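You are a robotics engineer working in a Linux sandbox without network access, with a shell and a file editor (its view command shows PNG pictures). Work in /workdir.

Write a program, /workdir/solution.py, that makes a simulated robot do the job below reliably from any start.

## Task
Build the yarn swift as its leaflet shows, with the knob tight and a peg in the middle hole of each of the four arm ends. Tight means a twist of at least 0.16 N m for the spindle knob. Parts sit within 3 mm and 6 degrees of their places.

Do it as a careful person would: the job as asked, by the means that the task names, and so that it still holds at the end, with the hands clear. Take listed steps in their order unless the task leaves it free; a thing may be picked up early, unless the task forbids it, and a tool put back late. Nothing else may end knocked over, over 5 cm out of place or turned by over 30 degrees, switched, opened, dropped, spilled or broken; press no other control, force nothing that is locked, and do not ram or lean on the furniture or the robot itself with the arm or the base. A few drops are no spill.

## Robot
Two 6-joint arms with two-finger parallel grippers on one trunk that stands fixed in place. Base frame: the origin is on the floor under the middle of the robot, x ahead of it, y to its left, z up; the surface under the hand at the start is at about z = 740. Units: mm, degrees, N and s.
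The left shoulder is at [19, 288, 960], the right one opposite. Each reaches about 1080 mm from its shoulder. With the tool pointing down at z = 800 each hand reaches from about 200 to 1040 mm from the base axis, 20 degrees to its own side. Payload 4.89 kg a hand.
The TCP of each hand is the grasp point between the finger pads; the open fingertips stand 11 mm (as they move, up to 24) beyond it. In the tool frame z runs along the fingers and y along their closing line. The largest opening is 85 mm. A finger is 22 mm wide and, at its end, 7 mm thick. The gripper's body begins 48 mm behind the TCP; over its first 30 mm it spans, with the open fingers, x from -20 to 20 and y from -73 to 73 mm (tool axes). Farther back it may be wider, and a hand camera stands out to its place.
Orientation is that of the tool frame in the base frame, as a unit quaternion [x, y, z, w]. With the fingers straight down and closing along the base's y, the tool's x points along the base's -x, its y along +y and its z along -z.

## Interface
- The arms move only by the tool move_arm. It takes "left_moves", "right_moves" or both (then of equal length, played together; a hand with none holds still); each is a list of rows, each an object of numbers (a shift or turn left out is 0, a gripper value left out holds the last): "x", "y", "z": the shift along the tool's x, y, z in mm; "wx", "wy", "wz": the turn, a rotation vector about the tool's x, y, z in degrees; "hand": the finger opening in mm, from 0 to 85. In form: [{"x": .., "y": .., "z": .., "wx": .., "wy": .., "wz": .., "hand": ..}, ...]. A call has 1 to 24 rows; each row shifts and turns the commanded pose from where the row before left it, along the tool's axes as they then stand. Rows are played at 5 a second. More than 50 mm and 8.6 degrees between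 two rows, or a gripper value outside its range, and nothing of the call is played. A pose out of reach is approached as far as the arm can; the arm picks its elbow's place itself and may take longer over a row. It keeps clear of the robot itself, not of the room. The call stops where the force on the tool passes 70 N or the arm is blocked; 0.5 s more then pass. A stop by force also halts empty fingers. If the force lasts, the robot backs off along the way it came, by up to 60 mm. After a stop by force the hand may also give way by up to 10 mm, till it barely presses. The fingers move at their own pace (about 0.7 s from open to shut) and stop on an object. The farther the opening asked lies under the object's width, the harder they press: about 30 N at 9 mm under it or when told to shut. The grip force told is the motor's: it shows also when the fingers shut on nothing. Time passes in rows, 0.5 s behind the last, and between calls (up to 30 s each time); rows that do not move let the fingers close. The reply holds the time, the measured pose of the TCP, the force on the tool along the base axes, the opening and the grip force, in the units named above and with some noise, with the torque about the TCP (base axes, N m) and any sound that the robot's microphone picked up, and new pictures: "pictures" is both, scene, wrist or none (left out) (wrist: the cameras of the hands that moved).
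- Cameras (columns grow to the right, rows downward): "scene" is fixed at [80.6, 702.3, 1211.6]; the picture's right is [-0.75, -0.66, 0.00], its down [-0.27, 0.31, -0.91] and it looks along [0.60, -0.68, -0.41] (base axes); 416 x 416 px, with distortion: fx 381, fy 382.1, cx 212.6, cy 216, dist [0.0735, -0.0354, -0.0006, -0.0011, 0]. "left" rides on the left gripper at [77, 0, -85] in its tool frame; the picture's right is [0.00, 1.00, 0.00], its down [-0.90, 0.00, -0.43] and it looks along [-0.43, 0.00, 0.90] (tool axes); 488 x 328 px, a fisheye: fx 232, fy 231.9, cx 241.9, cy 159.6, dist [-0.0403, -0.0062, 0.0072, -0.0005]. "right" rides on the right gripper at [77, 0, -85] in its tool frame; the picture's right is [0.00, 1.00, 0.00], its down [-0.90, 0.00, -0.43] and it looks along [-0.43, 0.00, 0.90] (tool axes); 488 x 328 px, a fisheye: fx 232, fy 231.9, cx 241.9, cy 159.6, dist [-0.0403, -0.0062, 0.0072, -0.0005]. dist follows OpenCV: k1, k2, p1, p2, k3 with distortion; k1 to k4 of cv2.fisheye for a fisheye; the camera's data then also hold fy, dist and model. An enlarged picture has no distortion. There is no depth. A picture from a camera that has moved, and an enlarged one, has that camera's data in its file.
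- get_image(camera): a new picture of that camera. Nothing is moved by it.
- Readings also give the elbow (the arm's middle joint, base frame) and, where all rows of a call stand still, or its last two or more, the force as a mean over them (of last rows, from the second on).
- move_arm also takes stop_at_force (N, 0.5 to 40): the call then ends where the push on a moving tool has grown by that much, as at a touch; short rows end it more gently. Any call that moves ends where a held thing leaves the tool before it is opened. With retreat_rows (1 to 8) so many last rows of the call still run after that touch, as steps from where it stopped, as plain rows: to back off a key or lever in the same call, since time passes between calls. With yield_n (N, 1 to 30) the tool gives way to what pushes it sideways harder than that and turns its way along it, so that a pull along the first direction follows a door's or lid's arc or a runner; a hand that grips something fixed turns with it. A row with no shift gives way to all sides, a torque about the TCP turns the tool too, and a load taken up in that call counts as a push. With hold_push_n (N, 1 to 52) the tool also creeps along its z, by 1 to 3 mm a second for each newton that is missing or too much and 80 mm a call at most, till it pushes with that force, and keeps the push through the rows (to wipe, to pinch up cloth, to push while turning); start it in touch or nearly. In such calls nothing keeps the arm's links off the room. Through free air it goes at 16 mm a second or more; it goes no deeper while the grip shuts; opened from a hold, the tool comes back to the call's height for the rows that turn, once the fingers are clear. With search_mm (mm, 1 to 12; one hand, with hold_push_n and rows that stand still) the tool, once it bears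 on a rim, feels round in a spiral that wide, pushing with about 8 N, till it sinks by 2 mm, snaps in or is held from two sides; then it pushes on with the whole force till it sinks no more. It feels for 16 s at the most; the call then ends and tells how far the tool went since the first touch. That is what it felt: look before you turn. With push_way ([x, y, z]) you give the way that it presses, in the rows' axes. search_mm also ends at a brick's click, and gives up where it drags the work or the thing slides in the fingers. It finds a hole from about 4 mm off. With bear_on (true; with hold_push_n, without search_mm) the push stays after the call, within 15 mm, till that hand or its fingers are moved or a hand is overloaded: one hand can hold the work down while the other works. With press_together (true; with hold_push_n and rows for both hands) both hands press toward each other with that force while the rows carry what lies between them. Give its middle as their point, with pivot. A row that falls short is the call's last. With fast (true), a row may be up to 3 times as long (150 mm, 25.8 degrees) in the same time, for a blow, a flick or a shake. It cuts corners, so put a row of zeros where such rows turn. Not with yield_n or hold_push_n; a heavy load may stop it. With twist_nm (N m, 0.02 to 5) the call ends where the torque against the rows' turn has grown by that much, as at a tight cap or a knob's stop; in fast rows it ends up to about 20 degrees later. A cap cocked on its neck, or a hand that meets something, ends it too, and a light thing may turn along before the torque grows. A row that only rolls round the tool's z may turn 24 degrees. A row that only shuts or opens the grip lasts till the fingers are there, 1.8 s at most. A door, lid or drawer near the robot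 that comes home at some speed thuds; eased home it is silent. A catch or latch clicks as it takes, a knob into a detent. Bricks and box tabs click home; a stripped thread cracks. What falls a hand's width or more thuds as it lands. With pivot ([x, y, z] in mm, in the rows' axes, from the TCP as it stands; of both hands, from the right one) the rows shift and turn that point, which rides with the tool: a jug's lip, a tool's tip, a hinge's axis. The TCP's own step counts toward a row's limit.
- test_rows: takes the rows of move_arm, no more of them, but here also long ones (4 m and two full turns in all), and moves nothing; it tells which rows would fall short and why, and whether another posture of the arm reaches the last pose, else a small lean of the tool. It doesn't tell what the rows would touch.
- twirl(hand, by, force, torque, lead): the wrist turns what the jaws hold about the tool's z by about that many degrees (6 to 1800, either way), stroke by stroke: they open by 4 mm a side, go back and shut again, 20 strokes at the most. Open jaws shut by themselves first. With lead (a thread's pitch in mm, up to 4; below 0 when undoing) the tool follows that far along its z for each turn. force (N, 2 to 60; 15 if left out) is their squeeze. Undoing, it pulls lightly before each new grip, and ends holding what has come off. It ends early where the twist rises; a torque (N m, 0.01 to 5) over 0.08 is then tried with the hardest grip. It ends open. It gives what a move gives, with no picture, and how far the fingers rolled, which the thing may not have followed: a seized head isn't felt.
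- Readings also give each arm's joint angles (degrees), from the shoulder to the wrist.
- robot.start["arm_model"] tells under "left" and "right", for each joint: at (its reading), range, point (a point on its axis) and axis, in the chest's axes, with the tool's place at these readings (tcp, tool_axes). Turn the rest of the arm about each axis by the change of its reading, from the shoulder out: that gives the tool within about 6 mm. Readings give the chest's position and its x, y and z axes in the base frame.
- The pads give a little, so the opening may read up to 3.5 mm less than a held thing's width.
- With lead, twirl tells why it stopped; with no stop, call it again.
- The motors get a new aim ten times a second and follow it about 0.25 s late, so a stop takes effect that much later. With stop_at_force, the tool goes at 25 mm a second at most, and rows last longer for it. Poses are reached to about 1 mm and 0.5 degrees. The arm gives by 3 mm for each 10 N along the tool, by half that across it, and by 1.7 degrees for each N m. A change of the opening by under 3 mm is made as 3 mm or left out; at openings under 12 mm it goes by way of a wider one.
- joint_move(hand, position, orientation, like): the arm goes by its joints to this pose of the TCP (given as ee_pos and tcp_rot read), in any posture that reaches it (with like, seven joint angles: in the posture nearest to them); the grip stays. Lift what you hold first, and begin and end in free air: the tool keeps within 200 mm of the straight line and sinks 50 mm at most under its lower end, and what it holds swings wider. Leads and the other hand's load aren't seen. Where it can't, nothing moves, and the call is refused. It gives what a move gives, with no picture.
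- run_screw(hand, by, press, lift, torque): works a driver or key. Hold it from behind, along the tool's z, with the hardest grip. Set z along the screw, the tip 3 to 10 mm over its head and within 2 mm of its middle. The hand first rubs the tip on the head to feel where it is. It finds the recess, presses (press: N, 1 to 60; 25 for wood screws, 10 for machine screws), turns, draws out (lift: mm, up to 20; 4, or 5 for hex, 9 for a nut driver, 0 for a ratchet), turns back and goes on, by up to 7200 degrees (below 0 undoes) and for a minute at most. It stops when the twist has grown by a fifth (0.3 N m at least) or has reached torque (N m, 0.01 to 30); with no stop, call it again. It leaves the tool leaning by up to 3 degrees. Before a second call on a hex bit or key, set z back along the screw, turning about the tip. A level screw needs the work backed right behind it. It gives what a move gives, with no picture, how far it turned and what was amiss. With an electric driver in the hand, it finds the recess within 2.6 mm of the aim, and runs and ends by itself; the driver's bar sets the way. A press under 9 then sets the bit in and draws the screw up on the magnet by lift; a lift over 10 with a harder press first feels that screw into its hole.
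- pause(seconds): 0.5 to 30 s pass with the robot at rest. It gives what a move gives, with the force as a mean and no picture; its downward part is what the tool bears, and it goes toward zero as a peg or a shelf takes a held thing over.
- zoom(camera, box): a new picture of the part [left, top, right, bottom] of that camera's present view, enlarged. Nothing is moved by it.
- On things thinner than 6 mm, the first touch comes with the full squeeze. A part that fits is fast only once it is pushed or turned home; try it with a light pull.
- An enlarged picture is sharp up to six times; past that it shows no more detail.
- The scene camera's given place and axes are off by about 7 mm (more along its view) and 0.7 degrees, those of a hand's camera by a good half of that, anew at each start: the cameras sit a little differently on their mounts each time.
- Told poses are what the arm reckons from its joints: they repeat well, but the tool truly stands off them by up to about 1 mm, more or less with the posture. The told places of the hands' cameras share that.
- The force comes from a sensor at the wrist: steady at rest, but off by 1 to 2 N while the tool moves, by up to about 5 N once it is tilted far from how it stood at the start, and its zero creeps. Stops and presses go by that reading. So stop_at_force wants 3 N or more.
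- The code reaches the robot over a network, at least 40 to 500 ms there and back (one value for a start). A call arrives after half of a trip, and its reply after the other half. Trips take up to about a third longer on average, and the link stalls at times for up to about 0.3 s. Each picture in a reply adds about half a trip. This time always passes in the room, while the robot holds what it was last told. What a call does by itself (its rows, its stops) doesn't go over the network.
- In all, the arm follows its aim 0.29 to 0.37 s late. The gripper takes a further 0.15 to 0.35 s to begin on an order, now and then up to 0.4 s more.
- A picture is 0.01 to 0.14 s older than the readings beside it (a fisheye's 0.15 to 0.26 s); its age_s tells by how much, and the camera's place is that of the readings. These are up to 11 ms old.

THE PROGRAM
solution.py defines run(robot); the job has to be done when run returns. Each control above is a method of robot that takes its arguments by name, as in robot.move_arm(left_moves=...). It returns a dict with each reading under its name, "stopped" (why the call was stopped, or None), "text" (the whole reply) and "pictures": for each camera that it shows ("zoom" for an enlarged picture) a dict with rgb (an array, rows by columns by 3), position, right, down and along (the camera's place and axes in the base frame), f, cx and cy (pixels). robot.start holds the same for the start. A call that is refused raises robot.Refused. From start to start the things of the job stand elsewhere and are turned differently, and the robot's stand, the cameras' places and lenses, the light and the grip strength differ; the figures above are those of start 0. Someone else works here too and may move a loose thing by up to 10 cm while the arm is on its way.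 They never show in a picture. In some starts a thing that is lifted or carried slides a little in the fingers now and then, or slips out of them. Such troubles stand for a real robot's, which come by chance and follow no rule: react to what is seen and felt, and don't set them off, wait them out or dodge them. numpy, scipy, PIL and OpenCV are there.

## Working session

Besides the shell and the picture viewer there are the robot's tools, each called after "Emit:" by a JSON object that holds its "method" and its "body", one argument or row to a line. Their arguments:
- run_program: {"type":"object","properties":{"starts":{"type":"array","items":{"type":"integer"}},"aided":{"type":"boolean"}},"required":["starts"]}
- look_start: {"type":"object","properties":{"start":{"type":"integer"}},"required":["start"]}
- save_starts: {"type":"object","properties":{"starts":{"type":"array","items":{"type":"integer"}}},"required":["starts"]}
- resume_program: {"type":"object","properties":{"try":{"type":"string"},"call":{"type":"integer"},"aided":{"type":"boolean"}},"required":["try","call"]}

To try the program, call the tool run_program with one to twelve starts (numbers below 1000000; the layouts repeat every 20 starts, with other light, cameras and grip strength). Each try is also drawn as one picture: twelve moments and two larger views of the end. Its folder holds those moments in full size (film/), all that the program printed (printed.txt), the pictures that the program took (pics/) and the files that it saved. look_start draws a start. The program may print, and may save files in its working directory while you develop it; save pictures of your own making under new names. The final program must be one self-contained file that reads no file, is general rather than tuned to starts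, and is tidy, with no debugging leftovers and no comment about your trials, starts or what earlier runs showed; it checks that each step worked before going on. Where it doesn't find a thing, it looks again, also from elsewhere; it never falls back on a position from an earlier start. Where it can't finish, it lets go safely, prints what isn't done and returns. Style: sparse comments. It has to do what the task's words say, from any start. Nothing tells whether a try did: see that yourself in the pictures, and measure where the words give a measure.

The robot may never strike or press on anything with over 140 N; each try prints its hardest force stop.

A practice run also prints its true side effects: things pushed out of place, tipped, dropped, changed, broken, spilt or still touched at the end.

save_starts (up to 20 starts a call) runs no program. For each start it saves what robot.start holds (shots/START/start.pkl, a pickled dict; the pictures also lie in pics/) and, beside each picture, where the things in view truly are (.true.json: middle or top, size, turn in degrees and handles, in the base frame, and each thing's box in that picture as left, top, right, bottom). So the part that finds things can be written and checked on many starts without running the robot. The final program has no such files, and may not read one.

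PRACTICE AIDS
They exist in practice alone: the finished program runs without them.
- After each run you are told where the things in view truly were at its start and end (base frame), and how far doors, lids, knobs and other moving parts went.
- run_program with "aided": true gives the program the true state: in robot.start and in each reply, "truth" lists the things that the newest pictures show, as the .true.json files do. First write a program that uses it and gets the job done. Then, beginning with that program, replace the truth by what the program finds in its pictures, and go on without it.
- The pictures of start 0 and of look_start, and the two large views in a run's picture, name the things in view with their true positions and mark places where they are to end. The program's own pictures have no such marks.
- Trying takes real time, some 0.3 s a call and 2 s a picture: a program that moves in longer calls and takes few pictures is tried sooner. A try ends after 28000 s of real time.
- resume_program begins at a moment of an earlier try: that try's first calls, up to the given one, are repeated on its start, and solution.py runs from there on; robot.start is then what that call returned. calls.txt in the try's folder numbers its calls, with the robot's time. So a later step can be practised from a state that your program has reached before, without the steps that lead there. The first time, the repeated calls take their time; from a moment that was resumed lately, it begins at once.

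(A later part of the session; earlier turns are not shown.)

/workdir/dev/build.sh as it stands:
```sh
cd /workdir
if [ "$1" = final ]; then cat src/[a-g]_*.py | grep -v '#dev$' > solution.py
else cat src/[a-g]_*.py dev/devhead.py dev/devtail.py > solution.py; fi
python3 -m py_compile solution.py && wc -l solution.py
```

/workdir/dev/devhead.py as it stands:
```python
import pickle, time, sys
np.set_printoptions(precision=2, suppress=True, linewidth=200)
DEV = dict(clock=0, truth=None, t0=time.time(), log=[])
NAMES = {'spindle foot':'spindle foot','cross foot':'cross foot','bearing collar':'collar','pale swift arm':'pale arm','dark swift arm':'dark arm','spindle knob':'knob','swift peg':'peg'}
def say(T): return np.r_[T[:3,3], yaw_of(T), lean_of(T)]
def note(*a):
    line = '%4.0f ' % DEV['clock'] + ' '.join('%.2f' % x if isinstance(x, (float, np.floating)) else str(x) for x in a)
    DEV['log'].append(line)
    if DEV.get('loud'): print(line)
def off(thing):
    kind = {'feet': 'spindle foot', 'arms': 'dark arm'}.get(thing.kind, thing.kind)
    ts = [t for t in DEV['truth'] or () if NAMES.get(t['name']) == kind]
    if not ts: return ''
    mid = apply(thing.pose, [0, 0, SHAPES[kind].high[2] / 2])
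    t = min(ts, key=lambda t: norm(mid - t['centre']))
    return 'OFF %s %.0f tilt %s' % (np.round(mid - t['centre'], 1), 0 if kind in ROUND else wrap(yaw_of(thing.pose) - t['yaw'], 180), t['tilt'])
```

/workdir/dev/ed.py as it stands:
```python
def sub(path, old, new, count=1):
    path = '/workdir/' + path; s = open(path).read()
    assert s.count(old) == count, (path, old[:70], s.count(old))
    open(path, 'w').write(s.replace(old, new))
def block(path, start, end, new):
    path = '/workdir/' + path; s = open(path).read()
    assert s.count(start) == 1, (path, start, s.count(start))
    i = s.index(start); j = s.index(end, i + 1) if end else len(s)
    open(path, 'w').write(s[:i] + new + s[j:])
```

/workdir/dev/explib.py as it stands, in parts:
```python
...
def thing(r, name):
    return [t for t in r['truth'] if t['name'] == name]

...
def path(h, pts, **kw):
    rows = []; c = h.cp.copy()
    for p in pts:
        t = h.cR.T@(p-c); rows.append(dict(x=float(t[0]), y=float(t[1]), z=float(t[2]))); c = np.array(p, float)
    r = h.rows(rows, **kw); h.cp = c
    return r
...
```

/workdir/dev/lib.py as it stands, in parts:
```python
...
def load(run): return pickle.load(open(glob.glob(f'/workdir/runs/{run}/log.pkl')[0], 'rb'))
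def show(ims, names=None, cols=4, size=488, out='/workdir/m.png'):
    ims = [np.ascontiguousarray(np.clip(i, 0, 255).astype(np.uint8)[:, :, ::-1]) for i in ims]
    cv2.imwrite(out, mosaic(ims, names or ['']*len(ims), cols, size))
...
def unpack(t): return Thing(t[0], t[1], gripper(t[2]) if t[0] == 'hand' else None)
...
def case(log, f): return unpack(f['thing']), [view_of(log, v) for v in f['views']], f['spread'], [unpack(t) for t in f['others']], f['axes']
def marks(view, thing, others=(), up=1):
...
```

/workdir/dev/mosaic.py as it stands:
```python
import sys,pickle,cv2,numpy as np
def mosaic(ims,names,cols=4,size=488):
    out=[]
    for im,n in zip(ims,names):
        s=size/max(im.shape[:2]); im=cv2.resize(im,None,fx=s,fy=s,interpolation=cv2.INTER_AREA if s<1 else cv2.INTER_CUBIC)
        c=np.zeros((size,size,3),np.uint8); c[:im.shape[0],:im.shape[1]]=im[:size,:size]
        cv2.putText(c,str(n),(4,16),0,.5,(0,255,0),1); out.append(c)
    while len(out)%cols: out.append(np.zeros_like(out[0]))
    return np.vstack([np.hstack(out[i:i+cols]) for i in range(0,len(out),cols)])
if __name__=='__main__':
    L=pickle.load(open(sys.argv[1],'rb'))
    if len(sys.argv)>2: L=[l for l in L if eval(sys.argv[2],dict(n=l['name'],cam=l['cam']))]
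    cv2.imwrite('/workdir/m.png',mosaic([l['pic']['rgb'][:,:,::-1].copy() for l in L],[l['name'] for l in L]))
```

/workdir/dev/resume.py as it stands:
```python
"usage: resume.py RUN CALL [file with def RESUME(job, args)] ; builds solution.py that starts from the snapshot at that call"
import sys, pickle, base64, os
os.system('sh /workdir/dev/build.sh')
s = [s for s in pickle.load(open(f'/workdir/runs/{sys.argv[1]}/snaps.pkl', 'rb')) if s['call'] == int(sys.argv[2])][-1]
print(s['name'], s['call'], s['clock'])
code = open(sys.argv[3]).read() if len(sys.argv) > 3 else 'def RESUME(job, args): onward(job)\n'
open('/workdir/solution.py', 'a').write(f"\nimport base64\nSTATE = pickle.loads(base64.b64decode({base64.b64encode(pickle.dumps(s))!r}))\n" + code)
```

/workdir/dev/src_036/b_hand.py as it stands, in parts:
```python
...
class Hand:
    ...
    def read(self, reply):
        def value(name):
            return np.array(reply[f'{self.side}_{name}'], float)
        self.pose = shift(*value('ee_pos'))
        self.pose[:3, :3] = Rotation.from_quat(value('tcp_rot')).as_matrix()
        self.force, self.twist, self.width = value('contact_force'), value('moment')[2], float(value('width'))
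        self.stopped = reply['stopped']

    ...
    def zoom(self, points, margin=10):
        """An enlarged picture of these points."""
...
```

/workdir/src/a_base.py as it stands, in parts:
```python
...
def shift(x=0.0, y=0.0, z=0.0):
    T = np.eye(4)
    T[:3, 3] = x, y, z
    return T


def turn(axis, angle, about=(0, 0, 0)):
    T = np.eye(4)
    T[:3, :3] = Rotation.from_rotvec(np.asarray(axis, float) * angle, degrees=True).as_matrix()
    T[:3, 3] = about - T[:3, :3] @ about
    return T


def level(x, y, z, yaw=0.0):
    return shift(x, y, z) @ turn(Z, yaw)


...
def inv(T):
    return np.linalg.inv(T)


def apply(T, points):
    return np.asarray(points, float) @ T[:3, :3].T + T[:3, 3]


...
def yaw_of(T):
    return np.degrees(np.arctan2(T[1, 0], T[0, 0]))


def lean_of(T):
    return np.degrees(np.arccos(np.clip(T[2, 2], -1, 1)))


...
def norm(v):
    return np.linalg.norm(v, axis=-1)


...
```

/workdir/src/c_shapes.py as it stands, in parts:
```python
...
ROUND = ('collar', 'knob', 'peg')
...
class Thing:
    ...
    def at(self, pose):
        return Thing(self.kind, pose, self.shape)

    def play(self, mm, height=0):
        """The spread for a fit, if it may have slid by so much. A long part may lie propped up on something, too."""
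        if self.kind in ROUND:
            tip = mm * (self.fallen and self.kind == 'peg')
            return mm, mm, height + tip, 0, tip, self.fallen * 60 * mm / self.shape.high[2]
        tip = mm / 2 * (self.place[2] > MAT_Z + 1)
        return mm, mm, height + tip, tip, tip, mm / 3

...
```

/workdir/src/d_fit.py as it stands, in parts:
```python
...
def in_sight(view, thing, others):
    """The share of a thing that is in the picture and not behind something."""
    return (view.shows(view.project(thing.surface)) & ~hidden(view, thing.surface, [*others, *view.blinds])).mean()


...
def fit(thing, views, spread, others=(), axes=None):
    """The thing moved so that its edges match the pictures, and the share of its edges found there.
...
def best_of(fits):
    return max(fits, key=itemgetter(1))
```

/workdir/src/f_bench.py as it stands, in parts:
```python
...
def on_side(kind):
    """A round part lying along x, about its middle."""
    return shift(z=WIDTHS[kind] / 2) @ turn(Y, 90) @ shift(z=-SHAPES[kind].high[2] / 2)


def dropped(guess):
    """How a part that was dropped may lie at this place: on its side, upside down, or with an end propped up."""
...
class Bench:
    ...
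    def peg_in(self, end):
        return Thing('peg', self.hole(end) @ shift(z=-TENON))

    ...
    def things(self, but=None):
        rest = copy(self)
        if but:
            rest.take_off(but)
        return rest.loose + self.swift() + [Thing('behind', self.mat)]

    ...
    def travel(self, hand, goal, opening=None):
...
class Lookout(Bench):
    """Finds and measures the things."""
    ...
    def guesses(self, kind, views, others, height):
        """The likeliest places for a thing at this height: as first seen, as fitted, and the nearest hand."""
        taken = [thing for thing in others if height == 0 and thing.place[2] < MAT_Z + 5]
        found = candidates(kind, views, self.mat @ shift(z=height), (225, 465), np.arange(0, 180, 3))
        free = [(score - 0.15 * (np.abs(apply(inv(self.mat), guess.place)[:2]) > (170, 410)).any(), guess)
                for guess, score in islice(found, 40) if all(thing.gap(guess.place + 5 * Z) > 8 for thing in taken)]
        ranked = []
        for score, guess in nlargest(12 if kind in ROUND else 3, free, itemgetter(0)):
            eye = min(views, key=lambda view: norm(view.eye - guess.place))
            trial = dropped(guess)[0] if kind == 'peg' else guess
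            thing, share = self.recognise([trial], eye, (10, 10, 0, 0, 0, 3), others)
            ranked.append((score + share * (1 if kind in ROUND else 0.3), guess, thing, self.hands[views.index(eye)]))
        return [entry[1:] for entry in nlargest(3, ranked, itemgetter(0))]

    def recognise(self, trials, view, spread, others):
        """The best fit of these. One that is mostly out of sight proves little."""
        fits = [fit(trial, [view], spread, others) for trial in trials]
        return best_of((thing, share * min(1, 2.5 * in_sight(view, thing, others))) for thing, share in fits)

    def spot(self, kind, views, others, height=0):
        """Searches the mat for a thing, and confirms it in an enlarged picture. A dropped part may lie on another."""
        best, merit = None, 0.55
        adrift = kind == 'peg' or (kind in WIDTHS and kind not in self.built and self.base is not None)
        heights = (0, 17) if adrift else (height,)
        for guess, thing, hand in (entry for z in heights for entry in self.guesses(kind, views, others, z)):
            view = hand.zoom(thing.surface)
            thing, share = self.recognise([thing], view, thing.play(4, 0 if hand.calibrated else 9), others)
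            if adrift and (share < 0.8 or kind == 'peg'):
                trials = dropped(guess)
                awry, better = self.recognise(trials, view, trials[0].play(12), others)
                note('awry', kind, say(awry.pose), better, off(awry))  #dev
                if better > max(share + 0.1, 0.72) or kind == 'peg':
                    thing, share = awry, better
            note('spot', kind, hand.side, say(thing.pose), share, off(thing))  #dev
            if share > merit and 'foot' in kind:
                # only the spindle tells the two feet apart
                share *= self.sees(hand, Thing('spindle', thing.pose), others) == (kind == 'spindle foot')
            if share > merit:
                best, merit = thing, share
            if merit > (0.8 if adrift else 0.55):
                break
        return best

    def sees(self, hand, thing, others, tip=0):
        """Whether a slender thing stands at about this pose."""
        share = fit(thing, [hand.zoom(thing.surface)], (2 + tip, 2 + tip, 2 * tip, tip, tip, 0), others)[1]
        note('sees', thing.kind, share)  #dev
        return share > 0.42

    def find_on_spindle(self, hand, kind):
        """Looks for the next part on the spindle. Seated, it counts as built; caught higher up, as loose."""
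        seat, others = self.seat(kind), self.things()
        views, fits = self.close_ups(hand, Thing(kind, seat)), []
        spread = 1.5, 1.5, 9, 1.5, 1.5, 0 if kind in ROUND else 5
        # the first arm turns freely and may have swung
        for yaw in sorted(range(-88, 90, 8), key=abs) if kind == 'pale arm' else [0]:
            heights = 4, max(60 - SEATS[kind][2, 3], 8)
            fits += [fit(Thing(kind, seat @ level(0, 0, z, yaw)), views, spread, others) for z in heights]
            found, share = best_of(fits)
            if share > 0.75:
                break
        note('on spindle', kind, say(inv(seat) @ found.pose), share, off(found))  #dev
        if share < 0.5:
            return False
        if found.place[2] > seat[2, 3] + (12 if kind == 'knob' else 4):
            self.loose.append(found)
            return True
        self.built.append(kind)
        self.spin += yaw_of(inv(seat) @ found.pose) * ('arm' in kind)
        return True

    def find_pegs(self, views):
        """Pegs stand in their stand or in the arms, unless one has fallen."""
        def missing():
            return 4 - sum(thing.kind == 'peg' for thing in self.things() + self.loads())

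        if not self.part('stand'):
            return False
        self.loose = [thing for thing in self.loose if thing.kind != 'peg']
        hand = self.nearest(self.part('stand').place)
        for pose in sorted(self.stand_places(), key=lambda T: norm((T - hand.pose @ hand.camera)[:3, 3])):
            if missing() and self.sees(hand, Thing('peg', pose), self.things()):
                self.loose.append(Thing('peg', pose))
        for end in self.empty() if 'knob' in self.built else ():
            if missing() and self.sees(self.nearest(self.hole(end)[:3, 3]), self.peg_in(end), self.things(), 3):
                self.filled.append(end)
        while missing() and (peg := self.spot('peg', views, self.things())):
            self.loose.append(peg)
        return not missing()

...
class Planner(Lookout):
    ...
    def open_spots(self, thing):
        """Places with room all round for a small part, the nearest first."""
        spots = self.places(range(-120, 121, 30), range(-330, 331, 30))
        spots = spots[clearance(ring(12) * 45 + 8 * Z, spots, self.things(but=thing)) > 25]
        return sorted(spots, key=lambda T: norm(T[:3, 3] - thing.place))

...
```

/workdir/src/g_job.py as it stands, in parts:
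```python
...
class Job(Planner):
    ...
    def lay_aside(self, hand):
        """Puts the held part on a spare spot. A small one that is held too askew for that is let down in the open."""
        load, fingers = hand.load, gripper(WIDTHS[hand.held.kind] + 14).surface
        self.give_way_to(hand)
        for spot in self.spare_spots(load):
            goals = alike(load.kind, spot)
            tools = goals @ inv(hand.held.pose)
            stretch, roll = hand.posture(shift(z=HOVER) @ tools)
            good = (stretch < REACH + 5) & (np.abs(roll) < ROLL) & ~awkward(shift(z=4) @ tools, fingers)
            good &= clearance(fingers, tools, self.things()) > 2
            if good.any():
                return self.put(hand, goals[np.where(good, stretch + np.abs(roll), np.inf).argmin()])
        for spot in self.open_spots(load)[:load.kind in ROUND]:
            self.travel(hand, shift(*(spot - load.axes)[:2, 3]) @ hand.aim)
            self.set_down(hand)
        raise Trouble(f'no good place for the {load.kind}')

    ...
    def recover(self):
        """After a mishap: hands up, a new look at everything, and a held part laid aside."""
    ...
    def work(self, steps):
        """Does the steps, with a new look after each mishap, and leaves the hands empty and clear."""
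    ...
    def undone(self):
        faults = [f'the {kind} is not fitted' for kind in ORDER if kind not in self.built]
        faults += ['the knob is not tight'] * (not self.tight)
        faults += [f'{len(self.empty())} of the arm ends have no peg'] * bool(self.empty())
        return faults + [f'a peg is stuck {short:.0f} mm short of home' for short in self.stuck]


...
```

```bash
cd /workdir && cat > /tmp/e4.py <<'E'
exec(open('/workdir/dev/ed.py').read())
sub('src/g_job.py', """        for spot in self.open_spots(load)[:load.kind in ROUND]:
            self.travel(hand, shift(*(spot - load.axes)[:2, 3]) @ hand.aim)
""", """        if load.kind in ROUND and (spots := self.open_spots(load)):
            self.travel(hand, shift(*(spots[0] - load.axes)[:2, 3]) @ hand.aim)
""")
E
python3 /tmp/e4.py; cat > /tmp/p1.py <<'E'
exec(open('/workdir/dev/lib.py').read())
import os
DEV['loud'] = False
for run in ('032_start17', '036_start42', '036_start44', '036_start45', '036_start47'):
    log = load(run); last = None
    for f in log['fits']:
        if f['thing'][0] != 'peg' or not f['truth'] or lean_of(f['thing'][1]) < 45 or f['axes'] is not None: continue
        ts = [t for t in f['truth'] if t['name'] == 'swift peg' and t['tilt'] > 45]
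        th, vs, sp, o, ax = case(log, f)
        if not ts or norm(th.axes[:2, 3] - ts[0]['centre'][:2]) > 25: continue
        out, share = fit(th, vs, th.play(sp[0]), o)
        old = th.at(f['out'])
        print(run, round(f['clock']), sp[0], 'z0', round(th.axes[2, 3]), 'tilt', ts[0]['tilt'], '| old', old.axes[:3, 3] - ts[0]['centre'], round(f['share'], 2), '| new', out.axes[:3, 3] - ts[0]['centre'], round(lean_of(out.pose)), round(share, 2), round(yaw_of(out.axes)))
E
timeout 500 python3 /tmp/p1.py | cut -c1-150 | head -70
```

```text
032_start17 848 12 z0 759 tilt 89 | old [ 1.17  0.2  -0.  ] 0.88 | new [ 1.32  0.26 -0.45] 90 0.84 135
032_start17 848 12 z0 759 tilt 89 | old [-6.36  7.71  0.  ] 0.45 | new [-6.51  8.73 -2.12] 93 0.4 -44
032_start17 860 8 z0 759 tilt 89 | old [0.79 0.65 0.  ] 0.83 | new [0.78 0.57 1.2 ] 89 0.96 135
032_start17 864 3 z0 759 tilt 89 | old [0.74 0.58 0.  ] 0.65 | new [0.68 0.48 1.07] 89 0.88 135
036_start42 1127 12 z0 759 tilt 103 | old [ 2.29  3.68 -2.  ] 0.67 | new [1.85 8.24 1.09] 87 0.46 72
036_start42 1127 12 z0 759 tilt 103 | old [ 9.07 21.82 -2.  ] 0.68 | new [ 5.69 17.62  0.65] 96 0.47 -107
036_start42 1127 12 z0 776 tilt 103 | old [-4.27 17.42 15.  ] 0.27 | new [-7.98 21.   21.18] 92 0.29 65
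036_start42 1127 12 z0 776 tilt 103 | old [-2.78 21.04 15.  ] 0.32 | new [-0.38 18.99  9.96] 87 0.42 -113
036_start42 1145 12 z0 759 tilt 103 | old [ 6.62 17.13 -2.  ] 0.28 | new [ -4.59  23.03 -11.53] 101 0.33 66
036_start42 1145 12 z0 759 tilt 103 | old [ 7.66 19.45 -2.  ] 0.23 | new [ 7.44 17.41 -3.88] 80 0.62 -114
036_start42 1145 12 z0 776 tilt 103 | old [-2.22 19.23 15.  ] 0.34 | new [-4.16 18.33 17.35] 86 0.46 73
036_start42 1145 12 z0 776 tilt 103 | old [-3.01 19.53 15.  ] 0.4 | new [-1.2  10.71  8.07] 96 0.61 -105
036_start42 1159 12 z0 759 tilt 103 | old [ 1.27  0.3  -2.  ] 0.66 | new [-0.7   1.42  1.35] 86 0.62 72
036_start42 1159 12 z0 759 tilt 103 | old [ 1.71  1.54 -2.  ] 0.67 | new [ 1.38 -0.25 -2.44] 102 0.69 -102
036_start42 1159 12 z0 776 tilt 103 | old [-8.68  7.1  15.  ] 0.42 | new [-4.85 -8.16  1.97] 87 0.44 71
036_start42 1159 12 z0 776 tilt 103 | old [-10.77   1.62  15.  ] 0.45 | new [ 0.96 -0.11 -1.8 ] 97 0.73 -106
036_start42 1200 12 z0 759 tilt 103 | old [ 5.05 12.79 -2.  ] 0.28 | new [ 6.88 16.91 -1.72] 102 0.49 62
036_start42 1200 12 z0 759 tilt 103 | old [-5.84 28.22 -2.  ] 0.24 | new [ 7.49 18.06 -1.96] 78 0.53 -118
036_start42 1200 12 z0 776 tilt 103 | old [-4.66 18.22 15.  ] 0.23 | new [-3.07 17.67 12.75] 102 0.29 62
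036_start42 1200 12 z0 776 tilt 103 | old [-6.33 13.31 15.  ] 0.2 | new [-2.28 18.59 12.14] 79 0.4 -118
036_start42 1217 12 z0 759 tilt 103 | old [ 1.92  4.94 -2.  ] 0.57 | new [ 3.65 11.87 -1.01] 95 0.49 69
036_start42 1217 12 z0 759 tilt 103 | old [ 2.72  7.29 -2.  ] 0.71 | new [ 2.8  11.54  0.63] 85 0.71 -111
036_start42 1217 12 z0 776 tilt 103 | old [-2.96 18.57 15.  ] 0.32 | new [-4.17 20.17 18.21] 86 0.43 72
036_start42 1217 12 z0 776 tilt 103 | old [-0.98 24.03 15.  ] 0.3 | new [-1.83 32.7  20.58] 83 0.23 -112
036_start42 1231 12 z0 759 tilt 103 | old [ 1.25  0.6  -2.  ] 0.57 | new [-2.32  3.35  4.37] 87 0.6 71
036_start42 1231 12 z0 759 tilt 103 | old [ 0.56 -1.17 -2.  ] 0.6 | new [ 1.86 -0.23 -3.41] 100 0.76 -104
036_start42 1231 12 z0 776 tilt 103 | old [-14.45  -8.03  15.  ] 0.31 | new [-5.79 -9.18  2.67] 87 0.43 71
036_start42 1231 12 z0 776 tilt 103 | old [-10.65   1.92  15.  ] 0.48 | new [-0.03  0.24 -0.41] 96 0.7 -107
036_start42 1279 12 z0 759 tilt 103 | old [ 5.49 12.17 -2.  ] 0.3 | new [ 5.5  14.13 -1.49] 102 0.41 61
036_start42 1279 12 z0 759 tilt 103 | old [ 8.56 19.54 -2.  ] 0.12 | new [ 4.8  12.76 -1.08] 79 0.56 -118
036_start42 1340 12 z0 759 tilt 103 | old [ 6.18 14.42 -2.  ] 0.32 | new [10.49 24.35 -4.03] 103 0.41 61
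036_start42 1340 12 z0 759 tilt 103 | old [ 1.98  5.81 -2.  ] 0.26 | new [ 5.9  15.68 -1.66] 79 0.59 -118
036_start42 1396 12 z0 759 tilt 103 | old [ 3.76 11.01 -2.  ] 0.16 | new [13.16 29.25 -4.12] 102 0.28 61
036_start42 1396 12 z0 759 tilt 103 | old [ 3.97  9.28 -2.  ] 0.28 | new [ 7.54 18.53 -2.  ] 79 0.6 -118
036_start42 1437 12 z0 759 tilt 103 | old [ 2.12  4.   -2.  ] 0.62 | new [1.53 8.05 1.02] 85 0.46 73
036_start42 1437 12 z0 759 tilt 103 | old [ 7.37 18.15 -2.  ] 0.71 | new [ 5.72 18.85  0.83] 94 0.51 -108
036_start42 1454 12 z0 759 tilt 103 | old [ 1.92  4.69 -2.  ] 0.55 | new [-0.6   1.85  0.82] 82 0.5 75
036_start42 1454 12 z0 759 tilt 103 | old [ 3.92 10.35 -2.  ] 0.64 | new [1.45 6.63 0.05] 93 0.55 -107
036_start42 1468 12 z0 759 tilt 103 | old [ -3.37 -11.08  -2.  ] 0.42 | new [ -1.75 -10.29  -3.82] 82 0.45 75
036_start42 1468 12 z0 759 tilt 103 | old [ 1.58  1.94 -2.  ] 0.62 | new [ 1.83 -0.52 -3.64] 100 0.87 -104
036_start42 1499 12 z0 759 tilt 103 | old [11.52 29.19 -2.  ] 0.07 | new [12.53 25.47 -5.64] 105 0.36 59
036_start42 1499 12 z0 759 tilt 103 | old [ 1.82  6.27 -2.  ] 0.26 | new [ 4.82 11.24 -2.24] 76 0.62 -120
036_start42 1516 12 z0 759 tilt 103 | old [ 4.49 12.42 -2.  ] 0.5 | new [ 4.81 14.75 -0.99] 91 0.54 71
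036_start42 1516 12 z0 759 tilt 103 | old [ 5.66 15.3  -2.  ] 0.61 | new [ 5.16 15.8  -1.08] 86 0.59 -111
036_start42 1516 12 z0 776 tilt 103 | old [-3.23 17.28 15.  ] 0.36 | new [-1.85 15.28 11.93] 89 0.4 72
036_start42 1516 12 z0 776 tilt 103 | old [-1.37 22.78 15.  ] 0.29 | new [-1.89 32.87 21.26] 82 0.27 -112
036_start42 1530 12 z0 759 tilt 103 | old [ 6.37 16.08 -2.  ] 0.5 | new [ 3.63 10.13 -1.21] 96 0.51 66
036_start42 1530 12 z0 759 tilt 103 | old [ 2.21  4.87 -2.  ] 0.81 | new [ 2.64  4.69 -2.71] 89 0.81 -111
036_start42 1549 8 z0 759 tilt 103 | old [ 2.48  9.   -2.  ] 0.44 | new [1.34 6.31 1.46] 86 0.48 -105
036_start44 813 12 z0 759 tilt 89 | old [ 0.82 -0.1   0.  ] 0.93 | new [0.52 0.01 1.48] 89 0.93 173
036_start44 813 12 z0 759 tilt 89 | old [-0.48  0.06  0.  ] 0.54 | new [-0.76  0.3   3.9 ] 86 0.61 -7
036_start44 824 8 z0 759 tilt 89 | old [-0.26 -0.16  0.  ] 0.7 | new [-0.1  -0.18  1.4 ] 88 0.87 173
036_start44 827 3 z0 759 tilt 89 | old [ 1.8  -0.24  0.  ] 0.77 | new [-0.23 -0.03  1.58] 89 0.9 173
036_start45 685 12 z0 759 tilt 103 | old [  5.57  -1.44 -13.  ] 0.86 | new [ 2.93 -0.71 -5.5 ] 98 0.89 79
036_start45 685 12 z0 759 tilt 103 | old [  5.43  -2.4  -13.  ] 0.63 | new [ 3.72  9.47 -4.23] 82 0.56 -101
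036_start45 738 8 z0 759 tilt 103 | old [  1.02   1.12 -13.  ] 0.64 | new [ 0.68 -0.23 -6.33] 95 0.67 76
036_start45 740 3 z0 759 tilt 103 | old [  1.92   1.79 -13.  ] 0.64 | new [  1.76   1.27 -12.45] 90 0.64 78
036_start47 954 12 z0 759 tilt 89 | old [-0.31 -0.9   0.  ] 0.88 | new [-3.07 -0.71  4.93] 87 0.8 94
036_start47 954 12 z0 759 tilt 89 | old [-0.73  9.08  0.  ] 0.48 | new [-6.95  9.84 11.04] 94 0.56 -86
036_start47 970 8 z0 759 tilt 89 | old [-0.67 -0.36  0.  ] 0.85 | new [-0.67 -0.34  0.93] 89 0.96 93
036_start47 974 3 z0 759 tilt 89 | old [-0.39 -0.16  0.  ] 0.93 | new [-0.38 -0.26  0.71] 89 0.95 93
036_start47 991 6 z0 759 tilt 89 | old [-0.87  0.25  0.  ] 0.8 | new [-0.92  0.3   0.73] 89 0.87 136
036_start47 994 8 z0 759 tilt 89 | old [-0.61  0.24  0.  ] 0.86 | new [-0.65  0.3   1.27] 88 0.9 136
036_start47 997 3 z0 759 tilt 89 | old [-0.27  0.01  0.  ] 0.82 | new [-0.48  0.22  1.26] 89 0.94 136
```

```bash
cd /workdir && cat > /tmp/e5.py <<'E'
exec(open('/workdir/dev/ed.py').read())
block('src/f_bench.py', "    if guess.kind in ROUND:\n        ways = [turn(Z, yaw) @ on_side", "    return [guess.at(guess.pose @ way)", """    if guess.kind == 'peg':
        ways = [level(0, 0, abs(lean) / 2, yaw) @ turn(Y, lean, 8 * Z) @ on_side('peg')
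                for lean in (0, -12, 12) for yaw in (0, 180)]
    elif guess.kind in ROUND:
        ways = [turn(Z, yaw) @ on_side(guess.kind) for yaw in range(0, 360, 20)]
        ways += [turn(Y, 180, 13 * Z)] * (guess.kind == 'knob')
    else:
        ways = [shift(z=12) @ turn(Y, lean) for lean in (-4, 4)]
""")
E
python3 /tmp/e5.py; cat > /tmp/p2.py <<'E'
exec(open('/workdir/dev/lib.py').read())
import os
DEV['loud'] = False
for run in ('032_start17', '036_start42', '036_start44', '036_start45', '036_start47'):
    log = load(run); seen = set()
    for f in log['fits']:
        if f['thing'][0] != 'peg' or not f['truth'] or lean_of(f['thing'][1]) < 45 or f['spread'][0] != 12 or f['views'][0][0] in seen: continue
        seen.add(f['views'][0][0])
        ts = [t for t in f['truth'] if t['name'] == 'swift peg' and t['tilt'] > 45]
        th, vs, sp, o, ax = case(log, f)
        if not ts or norm(th.axes[:2, 3] - ts[0]['centre'][:2]) > 25 or th.axes[2, 3] > 765: continue
        guess = th.at(th.pose @ inv(on_side('peg')))
        line = '%s %d tilt %d' % (run, f['clock'], ts[0]['tilt'])
        for sp in ((12, 12, 12, 0, 12, 6), (18, 10, 7, 0, 7, 6)):
            out, share = Lookout.recognise(None, dropped(guess), vs[0], sp, o)
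            out2, share2 = fit(out, vs, out.play(5), o)
            line += ' | %s %d %.2f > %s %d %.2f' % ((out.axes[:3, 3] - ts[0]['centre']).round(), lean_of(out.pose), share, (out2.axes[:3, 3] - ts[0]['centre']).round(), lean_of(out2.pose), share2)
        print(line)
E
timeout 500 python3 /tmp/p2.py | cut -c1-190 | head -70
```

```text
032_start17 847 tilt 89 | [ 1.  0. -0.] 89 0.84 > [ 1.  0. -0.] 90 0.84 | [ 1.  0. -0.] 89 0.84 > [ 1.  0. -0.] 90 0.84
036_start42 1126 tilt 103 | [ 3. 14.  2.] 100 0.50 > [ 3. 14.  2.] 99 0.51 | [ 2. 12.  2.] 104 0.52 > [ 2. 11.  2.] 104 0.48
036_start42 1144 tilt 103 | [ 8. 17. -4.] 79 0.66 > [ 7. 17. -4.] 79 0.55 | [ 4. 16.  3.] 74 0.66 > [ 4. 16.  3.] 75 0.66
036_start42 1159 tilt 103 | [-0. -0. -0.] 102 0.78 > [-0. -0. -1.] 101 0.78 | [-1. -0.  0.] 102 0.78 > [-0. -0.  0.] 102 0.78
036_start42 1199 tilt 103 | [ 8. 18. -2.] 77 0.60 > [ 8. 20. -3.] 77 0.70 | [ 4.  9. -1.] 82 0.61 > [ 3.  8. -1.] 82 0.76
036_start42 1217 tilt 103 | [2. 8. 0.] 89 0.81 > [1. 7. 0.] 92 0.71 | [ 2.  6. -1.] 92 0.79 > [ 1.  6. -0.] 92 0.76
036_start42 1230 tilt 103 | [ 1.  0. -2.] 101 0.79 > [ 0. -0. -1.] 101 0.76 | [-1.  1.  2.] 100 0.67 > [-0.  0.  0.] 102 0.78
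036_start42 1279 tilt 103 | [ 5. 13. -1.] 77 0.50 > [ 5. 13. -1.] 77 0.66 | [ 5. 13. -1.] 82 0.56 > [ 4. 11. -1.] 81 0.62
036_start42 1340 tilt 103 | [ 2.  8. -1.] 78 0.71 > [ 3.  8. -1.] 78 0.74 | [ 2. 16.  3.] 75 0.53 > [ 1. 12.  4.] 74 0.58
036_start42 1395 tilt 103 | [ 9. 25. -0.] 74 0.62 > [ 9. 26. -0.] 74 0.52 | [ 8. 19. -2.] 82 0.77 > [ 8. 19. -2.] 82 0.77
036_start42 1437 tilt 103 | [ 4. 15.  1.] 102 0.50 > [ 4. 15.  1.] 102 0.50 | [ 6. 17. -1.] 94 0.51 > [ 6. 16. -1.] 95 0.48
036_start42 1454 tilt 103 | [2. 9. 1.] 89 0.66 > [1. 7. 1.] 92 0.62 | [ 2.  9. -0.] 88 0.76 > [ 2.  6. -0.] 92 0.68
036_start42 1468 tilt 103 | [ 2. -0. -4.] 99 0.88 > [ 2. -1. -3.] 100 0.85 | [-1. -0. -0.] 100 0.74 > [ 1. -0. -2.] 101 0.83
036_start42 1498 tilt 103 | [ 4. 11. -1.] 74 0.47 > [ 3.  9. -1.] 74 0.69 | [ 5. 13. -2.] 81 0.59 > [ 5. 13. -2.] 80 0.50
036_start42 1516 tilt 103 | [ 6. 18. -1.] 86 0.69 > [ 5. 17. -1.] 86 0.62 | [ 3. 17.  4.] 78 0.67 > [ 3. 17.  4.] 78 0.58
036_start42 1530 tilt 103 | [ 3.  5. -3.] 88 0.78 > [ 3.  4. -3.] 89 0.81 | [ 2.  5. -2.] 88 0.80 > [ 2.  5. -2.] 89 0.81
036_start44 813 tilt 89 | [1. 0. 1.] 88 0.93 > [1. 0. 2.] 88 0.93 | [ 1. -0.  1.] 88 0.93 > [1. 0. 1.] 88 0.93
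036_start45 685 tilt 103 | [ 2. -1. -2.] 98 0.91 > [ 1. -0. -2.] 101 0.94 | [ 1. -1. -2.] 99 0.91 > [ 1. -0. -1.] 101 0.94
036_start47 954 tilt 89 | [-3. -1.  5.] 86 0.80 > [-1. -1.  1.] 87 0.92 | [-1. -1.  1.] 88 0.87 > [-1. -1.  0.] 87 0.87
```

```bash
cd /workdir && cat > /tmp/r1.py <<'E'
def RESUME(job, args):
    job.recover()
    job.work([job.build]); print(job.undone())
E
python3 dev/resume.py 036_start46 244 /tmp/r1.py
```

```text
1690 solution.py
recover 244 379.8
```

Emit:
{"method": "resume_program", "body": {
  "try": "036_start46",
  "call": 244,
  "aided": true
}}

```text
start 46: the program ran to its end; ended at 485 s after 80 calls; force stops 0; side effects: none; picture: runs/037_start46/film.png
truly, at the start (base frame, mm): spindle foot middle [721.0, 81.0, 790.0], turned -130.0 degrees; cross foot middle [699.0, 395.0, 760.0], turned -154.0 degrees; bearing collar middle [712.0, 261.0, 766.0], turned -55.0 degrees; pale swift arm middle [525.0, 250.0, 759.0], turned -90.0 degrees; dark swift arm middle [586.0, -135.0, 759.0], turned -90.0 degrees; swift peg middle [680.0, -215.0, 810.0], turned -90.0 degrees; swift peg middle [680.0, -275.0, 810.0], turned -90.0 degrees; swift peg middle [740.0, -215.0, 810.0], turned -90.0 degrees; swift peg middle [740.0, -275.0, 810.0], turned -90.0 degrees; spindle knob middle [636.0, -125.0, 764.0], turned -98.0 degrees; swift leaflet middle [960.0, 185.0, 873.0], turned -90.0 degrees; swift board middle [660.0, 60.0, 753.0], turned -90.0 degrees; yellow baby jumper middle [972.0, -209.0, 769.0], its own corners (two of the hem, then the upper outer ends) [[931.0, -138.0, 746.0], [1038.0, -319.0, 749.0], [1023.0, -179.0, 748.0], [1015.0, -181.0, 745.0]], the middle of its top edge [1009.0, -152.0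, 759.0], 21% lying open; finishing basket middle [975.0, -225.0, 780.0], turned -90.0 degrees
truly, at the end (base frame, mm): spindle foot middle [625.0, 148.0, 790.0], turned -158.0 degrees; cross foot middle [625.0, 148.0, 760.0], turned 112.0 degrees; bearing collar middle [625.0, 148.0, 784.0], turned -27.0 degrees; pale swift arm middle [625.0, 147.0, 807.0], turned -166.0 degrees; dark swift arm middle [625.0, 147.0, 807.0], turned -75.0 degrees; swift peg middle [680.0, -215.0, 810.0], turned -90.0 degrees; swift peg middle [680.0, -275.0, 810.0], turned -90.0 degrees; swift peg middle [740.0, -215.0, 810.0], turned -90.0 degrees; swift peg middle [740.0, -275.0, 810.0], turned -90.0 degrees; spindle knob middle [625.0, 147.0, 836.0], turned -72.0 degrees
['the knob is not tight', '4 of the arm ends have no peg']
clock 485 real 512
```

```bash
cd /workdir && grep -n "on spindle\|TROUBLE\|spot\|see " runs/037_start46/notes.txt | cut -c1-150 | head -30; cat > /tmp/r2.py <<'E'
def RESUME(job, args):
    job.tight = True
    job.recover()
    job.work([job.set_pegs]); print(job.undone())
E
python3 dev/resume.py 036_start45 513 /tmp/r2.py
```

```text
2: 390 spot stand right [ 710.78 -245.68  751.      0.01    0.  ] 0.93 
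3: 390 spot feet left [624.15 147.5  751.   111.92   0.  ] 0.44 OFF [-0.9  0.5  0. ] 90 tilt 0
4: 390 spot feet left [709.09 176.22 751.   177.38   0.  ] 0.07 OFF [84.1 29.2  0. ] -25 tilt 0
5: 390 spot feet left [717.66 210.96 751.    16.22   0.  ] 0.06 OFF [92.7 64.   0. ] -6 tilt 0
6: 390 spot dark arm right [ 586.19 -136.03  751.     90.      0.  ] 0.97 OFF [ 0.2 -1.   0. ] 0 tilt 0
7: 390 on spindle pale arm [ 0.78 -1.73 -0.81 -7.41  0.23] 0.89 OFF [-0.3 -0.  -0.8] -0 tilt 0
8: 390 spot knob right [ 636.53 -125.76  751.     -0.      0.  ] 0.92 OFF [ 0.5 -0.8 -0. ] 0 tilt 0
13: 400 spot pale arm left [623.24 147.3  798.28  13.76   0.36] 0.81 OFF [-0.8  0.3 -0.7] -0 tilt 0
16: 411 see dark arm [-1.15 -0.57 -0.   -0.08  0.  ] 0.93 OFF [-0.4  0.1 -0. ] -0 tilt 0
17: 415 see dark arm [ 0.02 -0.27  0.   -0.1   0.  ] 0.94 OFF [-0.6  0.1 -0. ] -0 tilt 0
20: 428 see pale arm [-0.13 -0.09  0.05 -0.06  0.19] 0.83 OFF [-0.7  0.4  0. ] -0 tilt 0
21: 428 see feet [-0.25  0.05  0.3   0.07  0.  ] 0.70 OFF [-1.4  0.5  0.3] -0 tilt 0
30: 445 on spindle dark arm [-0.51  0.18 -0.17  0.76  0.23] 0.94 OFF [-0.2  0.1 -0.2] -1 tilt 0
32: 454 see knob [-0.09  0.01 -0.   -0.    0.  ] 1.00 OFF [ 0.4 -0.8 -0. ] 0 tilt 0
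33: 457 see knob [-0.24  0.21 -0.   -0.    0.  ] 0.85 OFF [ 0.2 -0.6 -0. ] 0 tilt 0
36: 469 see arms [-0.34  1.75 -0.17 -0.15  0.53] 0.88 OFF [ 1.4  0.4 -0.2] -1 tilt 0
37: 469 see feet [-0.    0.24 -0.42  0.05  0.  ] 0.82 OFF [ 0.5  0.1 -0.4] 0 tilt 0
44: 478 on spindle knob [-0.36  0.17  4.71 -0.    0.11] 0.96 OFF [ 0.9  0.2 -1.3] 0 tilt 0
1690 solution.py
recover 513 676.7
```

Emit:
{"method": "resume_program", "body": {
  "try": "036_start45",
  "call": 513,
  "aided": true
}}

```text
start 45: the program ran to its end; ended at 781 s after 74 calls; force stops 0; side effects: none; picture: runs/038_start45/film.png
truly, at the start (base frame, mm): spindle foot middle [670.0, 237.0, 790.0], turned 5.0 degrees; cross foot middle [645.0, 415.0, 760.0], turned -90.0 degrees; bearing collar middle [583.0, 481.0, 766.0], turned 72.0 degrees; pale swift arm middle [475.0, 350.0, 759.0], turned -90.0 degrees; dark swift arm middle [536.0, -35.0, 759.0], turned -90.0 degrees; swift peg middle [630.0, -115.0, 810.0], turned -90.0 degrees; swift peg middle [630.0, -175.0, 810.0], turned -90.0 degrees; swift peg middle [690.0, -115.0, 810.0], turned -90.0 degrees; swift peg middle [690.0, -175.0, 810.0], turned -90.0 degrees; spindle knob middle [590.0, -33.0, 764.0], turned -35.0 degrees; swift board middle [610.0, 160.0, 753.0], turned -90.0 degrees; yellow baby jumper middle [922.0, -109.0, 769.0], its own corners (two of the hem, then the upper outer ends) [[881.0, -38.0, 746.0], [988.0, -219.0, 749.0], [973.0, -79.0, 748.0], [965.0, -81.0, 745.0]], the middle of its top edge [959.0, -52.0, 759.0], 21% lying open; finishing basket middle [925.0, -125.0, 780.0], turned -90.0 degrees; swift leaflet middle [925.0, 265.0, 873.0], turned -92.0 degrees
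truly, at the end (base frame, mm): spindle foot middle [599.0, 158.0, 790.0], turned 30.0 degrees; cross foot middle [598.0, 159.0, 760.0], turned -60.0 degrees; bearing collar middle [598.0, 159.0, 784.0], turned 52.0 degrees; pale swift arm middle [599.0, 158.0, 807.0], turned -150.0 degrees; dark swift arm middle [599.0, 158.0, 807.0], turned -60.0 degrees; swift peg middle [475.0, 86.0, 859.0], turned -105.0 degrees; swift peg middle [641.0, -83.0, 772.0], turned 133.0 degrees; swift peg middle [673.0, 32.0, 859.0], turned -89.0 degrees; swift peg middle [525.0, 284.0, 858.0], turned -15.0 degrees; spindle knob middle [599.0, 158.0, 830.0], turned -19.0 degrees
[]
clock 782 real 1100
```

```bash
cd /workdir && cut -c1-160 runs/038_start45/notes.txt | head -70
```

```text
 678 -- recover  call 3
 684   lands [ 0.93 -0.75  2.2 ]
 686 spot stand right [ 660.58 -145.62  751.     -0.11    0.  ] 0.87 
 686 spot arms right [598.96 157.69 798.43 120.14   0.23] 0.77 OFF [ 0.9 -1.3 -0.6] 0 tilt 0
 686 feet [599.46 157.99 751.    29.12   0.  ] 0.76 OFF [ 1.5 -1.   0. ] 0 tilt 0
 686 sees peg 0.12
 686 sees peg 0.07
 686 sees peg 0.91
 686 sees peg 0.86
 686 sees peg 0.14
 686 sees peg 0.56
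 686 -- set_pegs  call 18
 686 -- pick peg call 18
 697   lands [-1.14 -0.32 -2.3 ]
 697 see peg [-1.38 -0.86 -0.   -0.    0.  ] 0.95 OFF [-0.8  0.1  0.5] 0 tilt 0
 700 see peg [ 0.05  0.17 -0.   -0.    0.  ] 0.93 OFF [-0.6  0.1  0.5] 0 tilt 0
 704 gripped peg left 14.80 [-0.4 -0.5  1.1]
 705 -- set_peg  call 27
 710 see dark arm [-1.13 -0.28 -0.06  0.1   0.65] 0.92 OFF [ 0.1 -0.6 -0.1] 0 tilt 0
 710 load peg [-0.26 -0.59  0.15 -0.    0.23] 0.90 OFF [-0.7  0.2 -0. ] 0 tilt 1
 712 arrive [-0.37 -0.18  0.43] [-0.14  0.59  0.1 ]
 716 peg touch [ -0.05   0.67 -13.97] 15.24 [-0.5  0.4  1.4] True
 722 load peg [-0.02  0.09 -0.32 -0.    0.11] 0.67 OFF [-1.1  0.1 -4.7] 0 tilt 7
 722 peg push 18 19.39 [ -0.17   1.2  -32.61] [ 0.2 -0.6  7.1] True
 726   lands [-1.47 -0.38 -3.47]
 726 peg level [ 1.  -2.8 -0.7]
 729 sees peg 0.89
 729 -- pick peg call 44
 737 see peg [ 0.56  0.48 -0.   -0.    0.  ] 0.83 OFF [0.6 0.1 0.5] 0 tilt 0
 740 see peg [-0.03  0.36  0.   -0.    0.  ] 0.91 OFF [0.3 0.3 0.5] 0 tilt 0
 744 gripped peg right 14.40 [-0.2  0.5  0.2]
 746 -- set_peg  call 53
 753   lands [ 1.59  0.87 -2.07]
 754 see dark arm [ 1.01 -0.28  0.03 -0.27  3.24] 0.91 OFF [-0.1  0.1  0. ] -0 tilt 3
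 754 load peg [-0.12 -0.05  0.08 -0.    0.24] 0.89 OFF [-0.5  0.2  0.4] 0 tilt 0
 756 arrive [-0.21  0.16 -0.77] [-0.33  0.54  0.41]
 763 peg touch [ -1.47   0.84 -24.51] 17.11 [-0.5  0.9  0.8] True
 769 load peg [-0.09 -0.03  0.98 -0.    0.12] 0.71 OFF [ 0.5 -1.3 -3.4] 0 tilt 7
 769 peg push 18 17.76 [ -2.92  -0.51 -39.06] [-0.6  1.   5.5] True
 772   lands [-0.21 -0.34 -2.74]
 772 peg level [-1.9  3.  -0.4]
 775 sees peg 1.00
 782   lands [0.38 0.92 4.8 ]
```

```bash
cd /workdir && cat > /tmp/q1.py <<'E'
exec(open('/workdir/dev/lib.py').read())
import os
res, keep = {}, []
for run in sorted(os.path.basename(r) for r in glob.glob('/workdir/runs/03[1-8]*')):
    try: log = load(run)
    except Exception: continue
    for f in log['fits']:
        sp = tuple(f['spread'])
        if f['thing'][0] not in ('peg', 'spindle') or sp not in ((5, 5, 6, 3, 3, 0), (2, 2, 0, 0, 0, 0)) or not f['truth']: continue
        th = unpack(f['thing'])
        if th.kind == 'peg':
            mid = apply(th.pose, 57 * Z)
            there = any(t['name'] == 'swift peg' and norm(mid - t['centre']) < 22 for t in f['truth'])
        else: there = any(t['name'] == 'spindle foot' and norm(th.place[:2] - t['centre'][:2]) < 22 for t in f['truth'])
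        far = norm(f['views'][0][1][:3, 3] - th.place) > 270
        res.setdefault((th.kind, sp[0], 'far' if far else 'near', there), []).append(f['share'])
        g = dict(f, run=run, there=there, far=far); g['log'] = dict(pics={v[0]: log['pics'][v[0]] for v in f['views']}); g.pop('truth')
        if sp[0] == 5 or (f['share'] < .6) == there or .3 < f['share'] < .6: keep.append(g)
for k, v in sorted(res.items()): print(k, len(v), np.sort(v)[:8] if k[3] else np.sort(v)[-8:], np.median(v).round(2))
pickle.dump(keep, open('/tmp/sees.pkl', 'wb'))
E
timeout 500 python3 /tmp/q1.py
```

```text
('peg', 2, 'far', False) 289 [0.2  0.2  0.22 0.23 0.24 0.24 0.28 0.3 ] 0.07
('peg', 2, 'far', True) 594 [0.51 0.53 0.53 0.56 0.56 0.56 0.58 0.58] 0.91
('peg', 5, 'far', False) 140 [0.33 0.33 0.36 0.38 0.38 0.38 0.42 0.56] 0.13
('peg', 5, 'near', True) 130 [0.56 0.57 0.62 0.75 0.76 0.77 0.8  0.81] 0.93
('spindle', 2, 'far', False) 56 [0.22 0.22 0.22 0.22 0.22 0.22 0.22 0.22] 0.14
('spindle', 2, 'far', True) 55 [0.44 0.56 0.56 0.61 0.67 0.72 0.72 0.72] 0.83
```

```bash
cd /workdir && cat > /tmp/q2.py <<'E'
exec(open('/workdir/dev/lib.py').read())
K = [k for k in pickle.load(open('/tmp/sees.pkl', 'rb')) if k['spread'][0] == 5]
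sel = sorted([k for k in K if not k['there']], key=lambda k: -k['share'])[:4] + sorted([k for k in K if k['there']], key=lambda k: k['share'])[:4]
ims, names = [], []
for k in sel:
    t, vs, sp, o, ax = case(k['log'], k)
    ims.append(marks(vs[0], t.at(k['out']), o)); names.append('%s %d %s %.2f' % (k['run'], k['clock'], k['there'], k['share']))
show(ims, names, 4, 370)
E
timeout 500 python3 /tmp/q2.py
```

```text
(no output)
```

View /workdir/m.png

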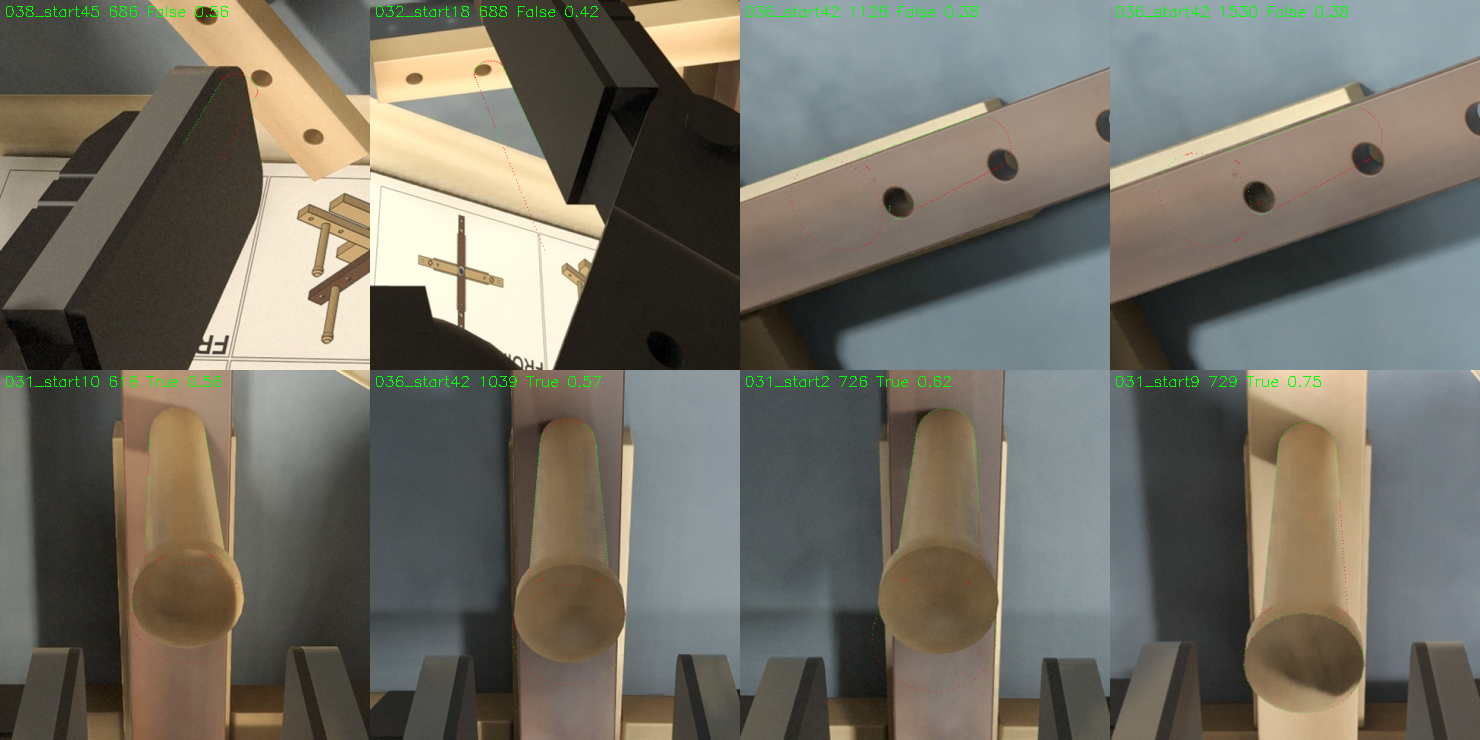

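```bash
cd /workdir && cat > /tmp/e6.py <<'E'
exec(open('/workdir/dev/ed.py').read())
block('src/f_bench.py', '    def recognise(self', '    def spot(self', '')
sub('src/f_bench.py', 'self.recognise(', 'recognise(', 3)
open('/workdir/src/d_fit.py', 'a').write('''

def recognise(trials, view, spread, others):
    """The best fit of these. One that is mostly out of sight proves little."""
    fits = [fit(trial, [view], spread, others) for trial in trials]
    return best_of((thing, share * min(1, 2.5 * in_sight(view, thing, others))) for thing, share in fits)
''')
block('src/f_bench.py', '    def sees(self', '    def find_on_spindle', '''    def sees(self, hand, thing, others, tip=0, least=0.42):
        """Whether a slender thing stands at about this pose."""
        share = recognise([thing], hand.zoom(thing.surface), (2 + tip, 2 + tip, 2 * tip, tip, tip, 0), others)[1]
        note('sees', thing.kind, share)  #dev
        return share > least

''')
sub('src/f_bench.py', "self.peg_in(end), self.things(), 3):", "self.peg_in(end), self.things(), 3, 0.6):")
E
python3 /tmp/e6.py; cat > /tmp/q3.py <<'E'
exec(open('/workdir/dev/lib.py').read())
import os
res = {}
for run in sorted(os.path.basename(r) for r in glob.glob('/workdir/runs/03[1-8]*')):
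    try: log = load(run)
    except Exception: continue
    for f in log['fits']:
        sp = tuple(f['spread'])
        if f['thing'][0] not in ('peg', 'spindle') or sp not in ((5, 5, 6, 3, 3, 0), (2, 2, 0, 0, 0, 0)) or not f['truth']: continue
        th, vs, sp, o, ax = case(log, f)
        if th.kind == 'peg':
            mid = apply(th.pose, 57 * Z)
            there = any(t['name'] == 'swift peg' and norm(mid - t['centre']) < 22 for t in f['truth'])
        else: there = any(t['name'] == 'spindle foot' and norm(th.place[:2] - t['centre'][:2]) < 22 for t in f['truth'])
        far = norm(f['views'][0][1][:3, 3] - th.place) > 270
        res.setdefault((th.kind, sp[0], 'far' if far else 'near', there), []).append(f['share'] * min(1, 2.5 * in_sight(vs[0], th.at(f['out']), o)))
for k, v in sorted(res.items()): print(k, len(v), np.sort(v)[:10] if k[3] else np.sort(v)[-8:], np.median(v).round(2))
E
timeout 500 python3 /tmp/q3.py; awk 'length > 120' src/*.py | grep -v '#dev'
```

```text
('peg', 2, 'far', False) 289 [0.2  0.2  0.22 0.23 0.24 0.24 0.28 0.3 ] 0.07
('peg', 2, 'far', True) 594 [0.51 0.53 0.53 0.56 0.56 0.56 0.58 0.58 0.58 0.6 ] 0.91
('peg', 5, 'far', False) 140 [0.33 0.33 0.36 0.38 0.38 0.38 0.41 0.42] 0.13
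('peg', 5, 'near', True) 130 [0.56 0.57 0.62 0.75 0.76 0.77 0.8  0.81 0.81 0.83] 0.93
('spindle', 2, 'far', False) 56 [0.22 0.22 0.22 0.22 0.22 0.22 0.22 0.22] 0.14
('spindle', 2, 'far', True) 55 [0.44 0.56 0.56 0.61 0.67 0.72 0.72 0.72 0.72 0.72] 0.83
```

```bash
cd /workdir && python3 dev/resume.py 036_start45 513 /tmp/r2.py
```

```text
1691 solution.py
recover 513 676.7
```

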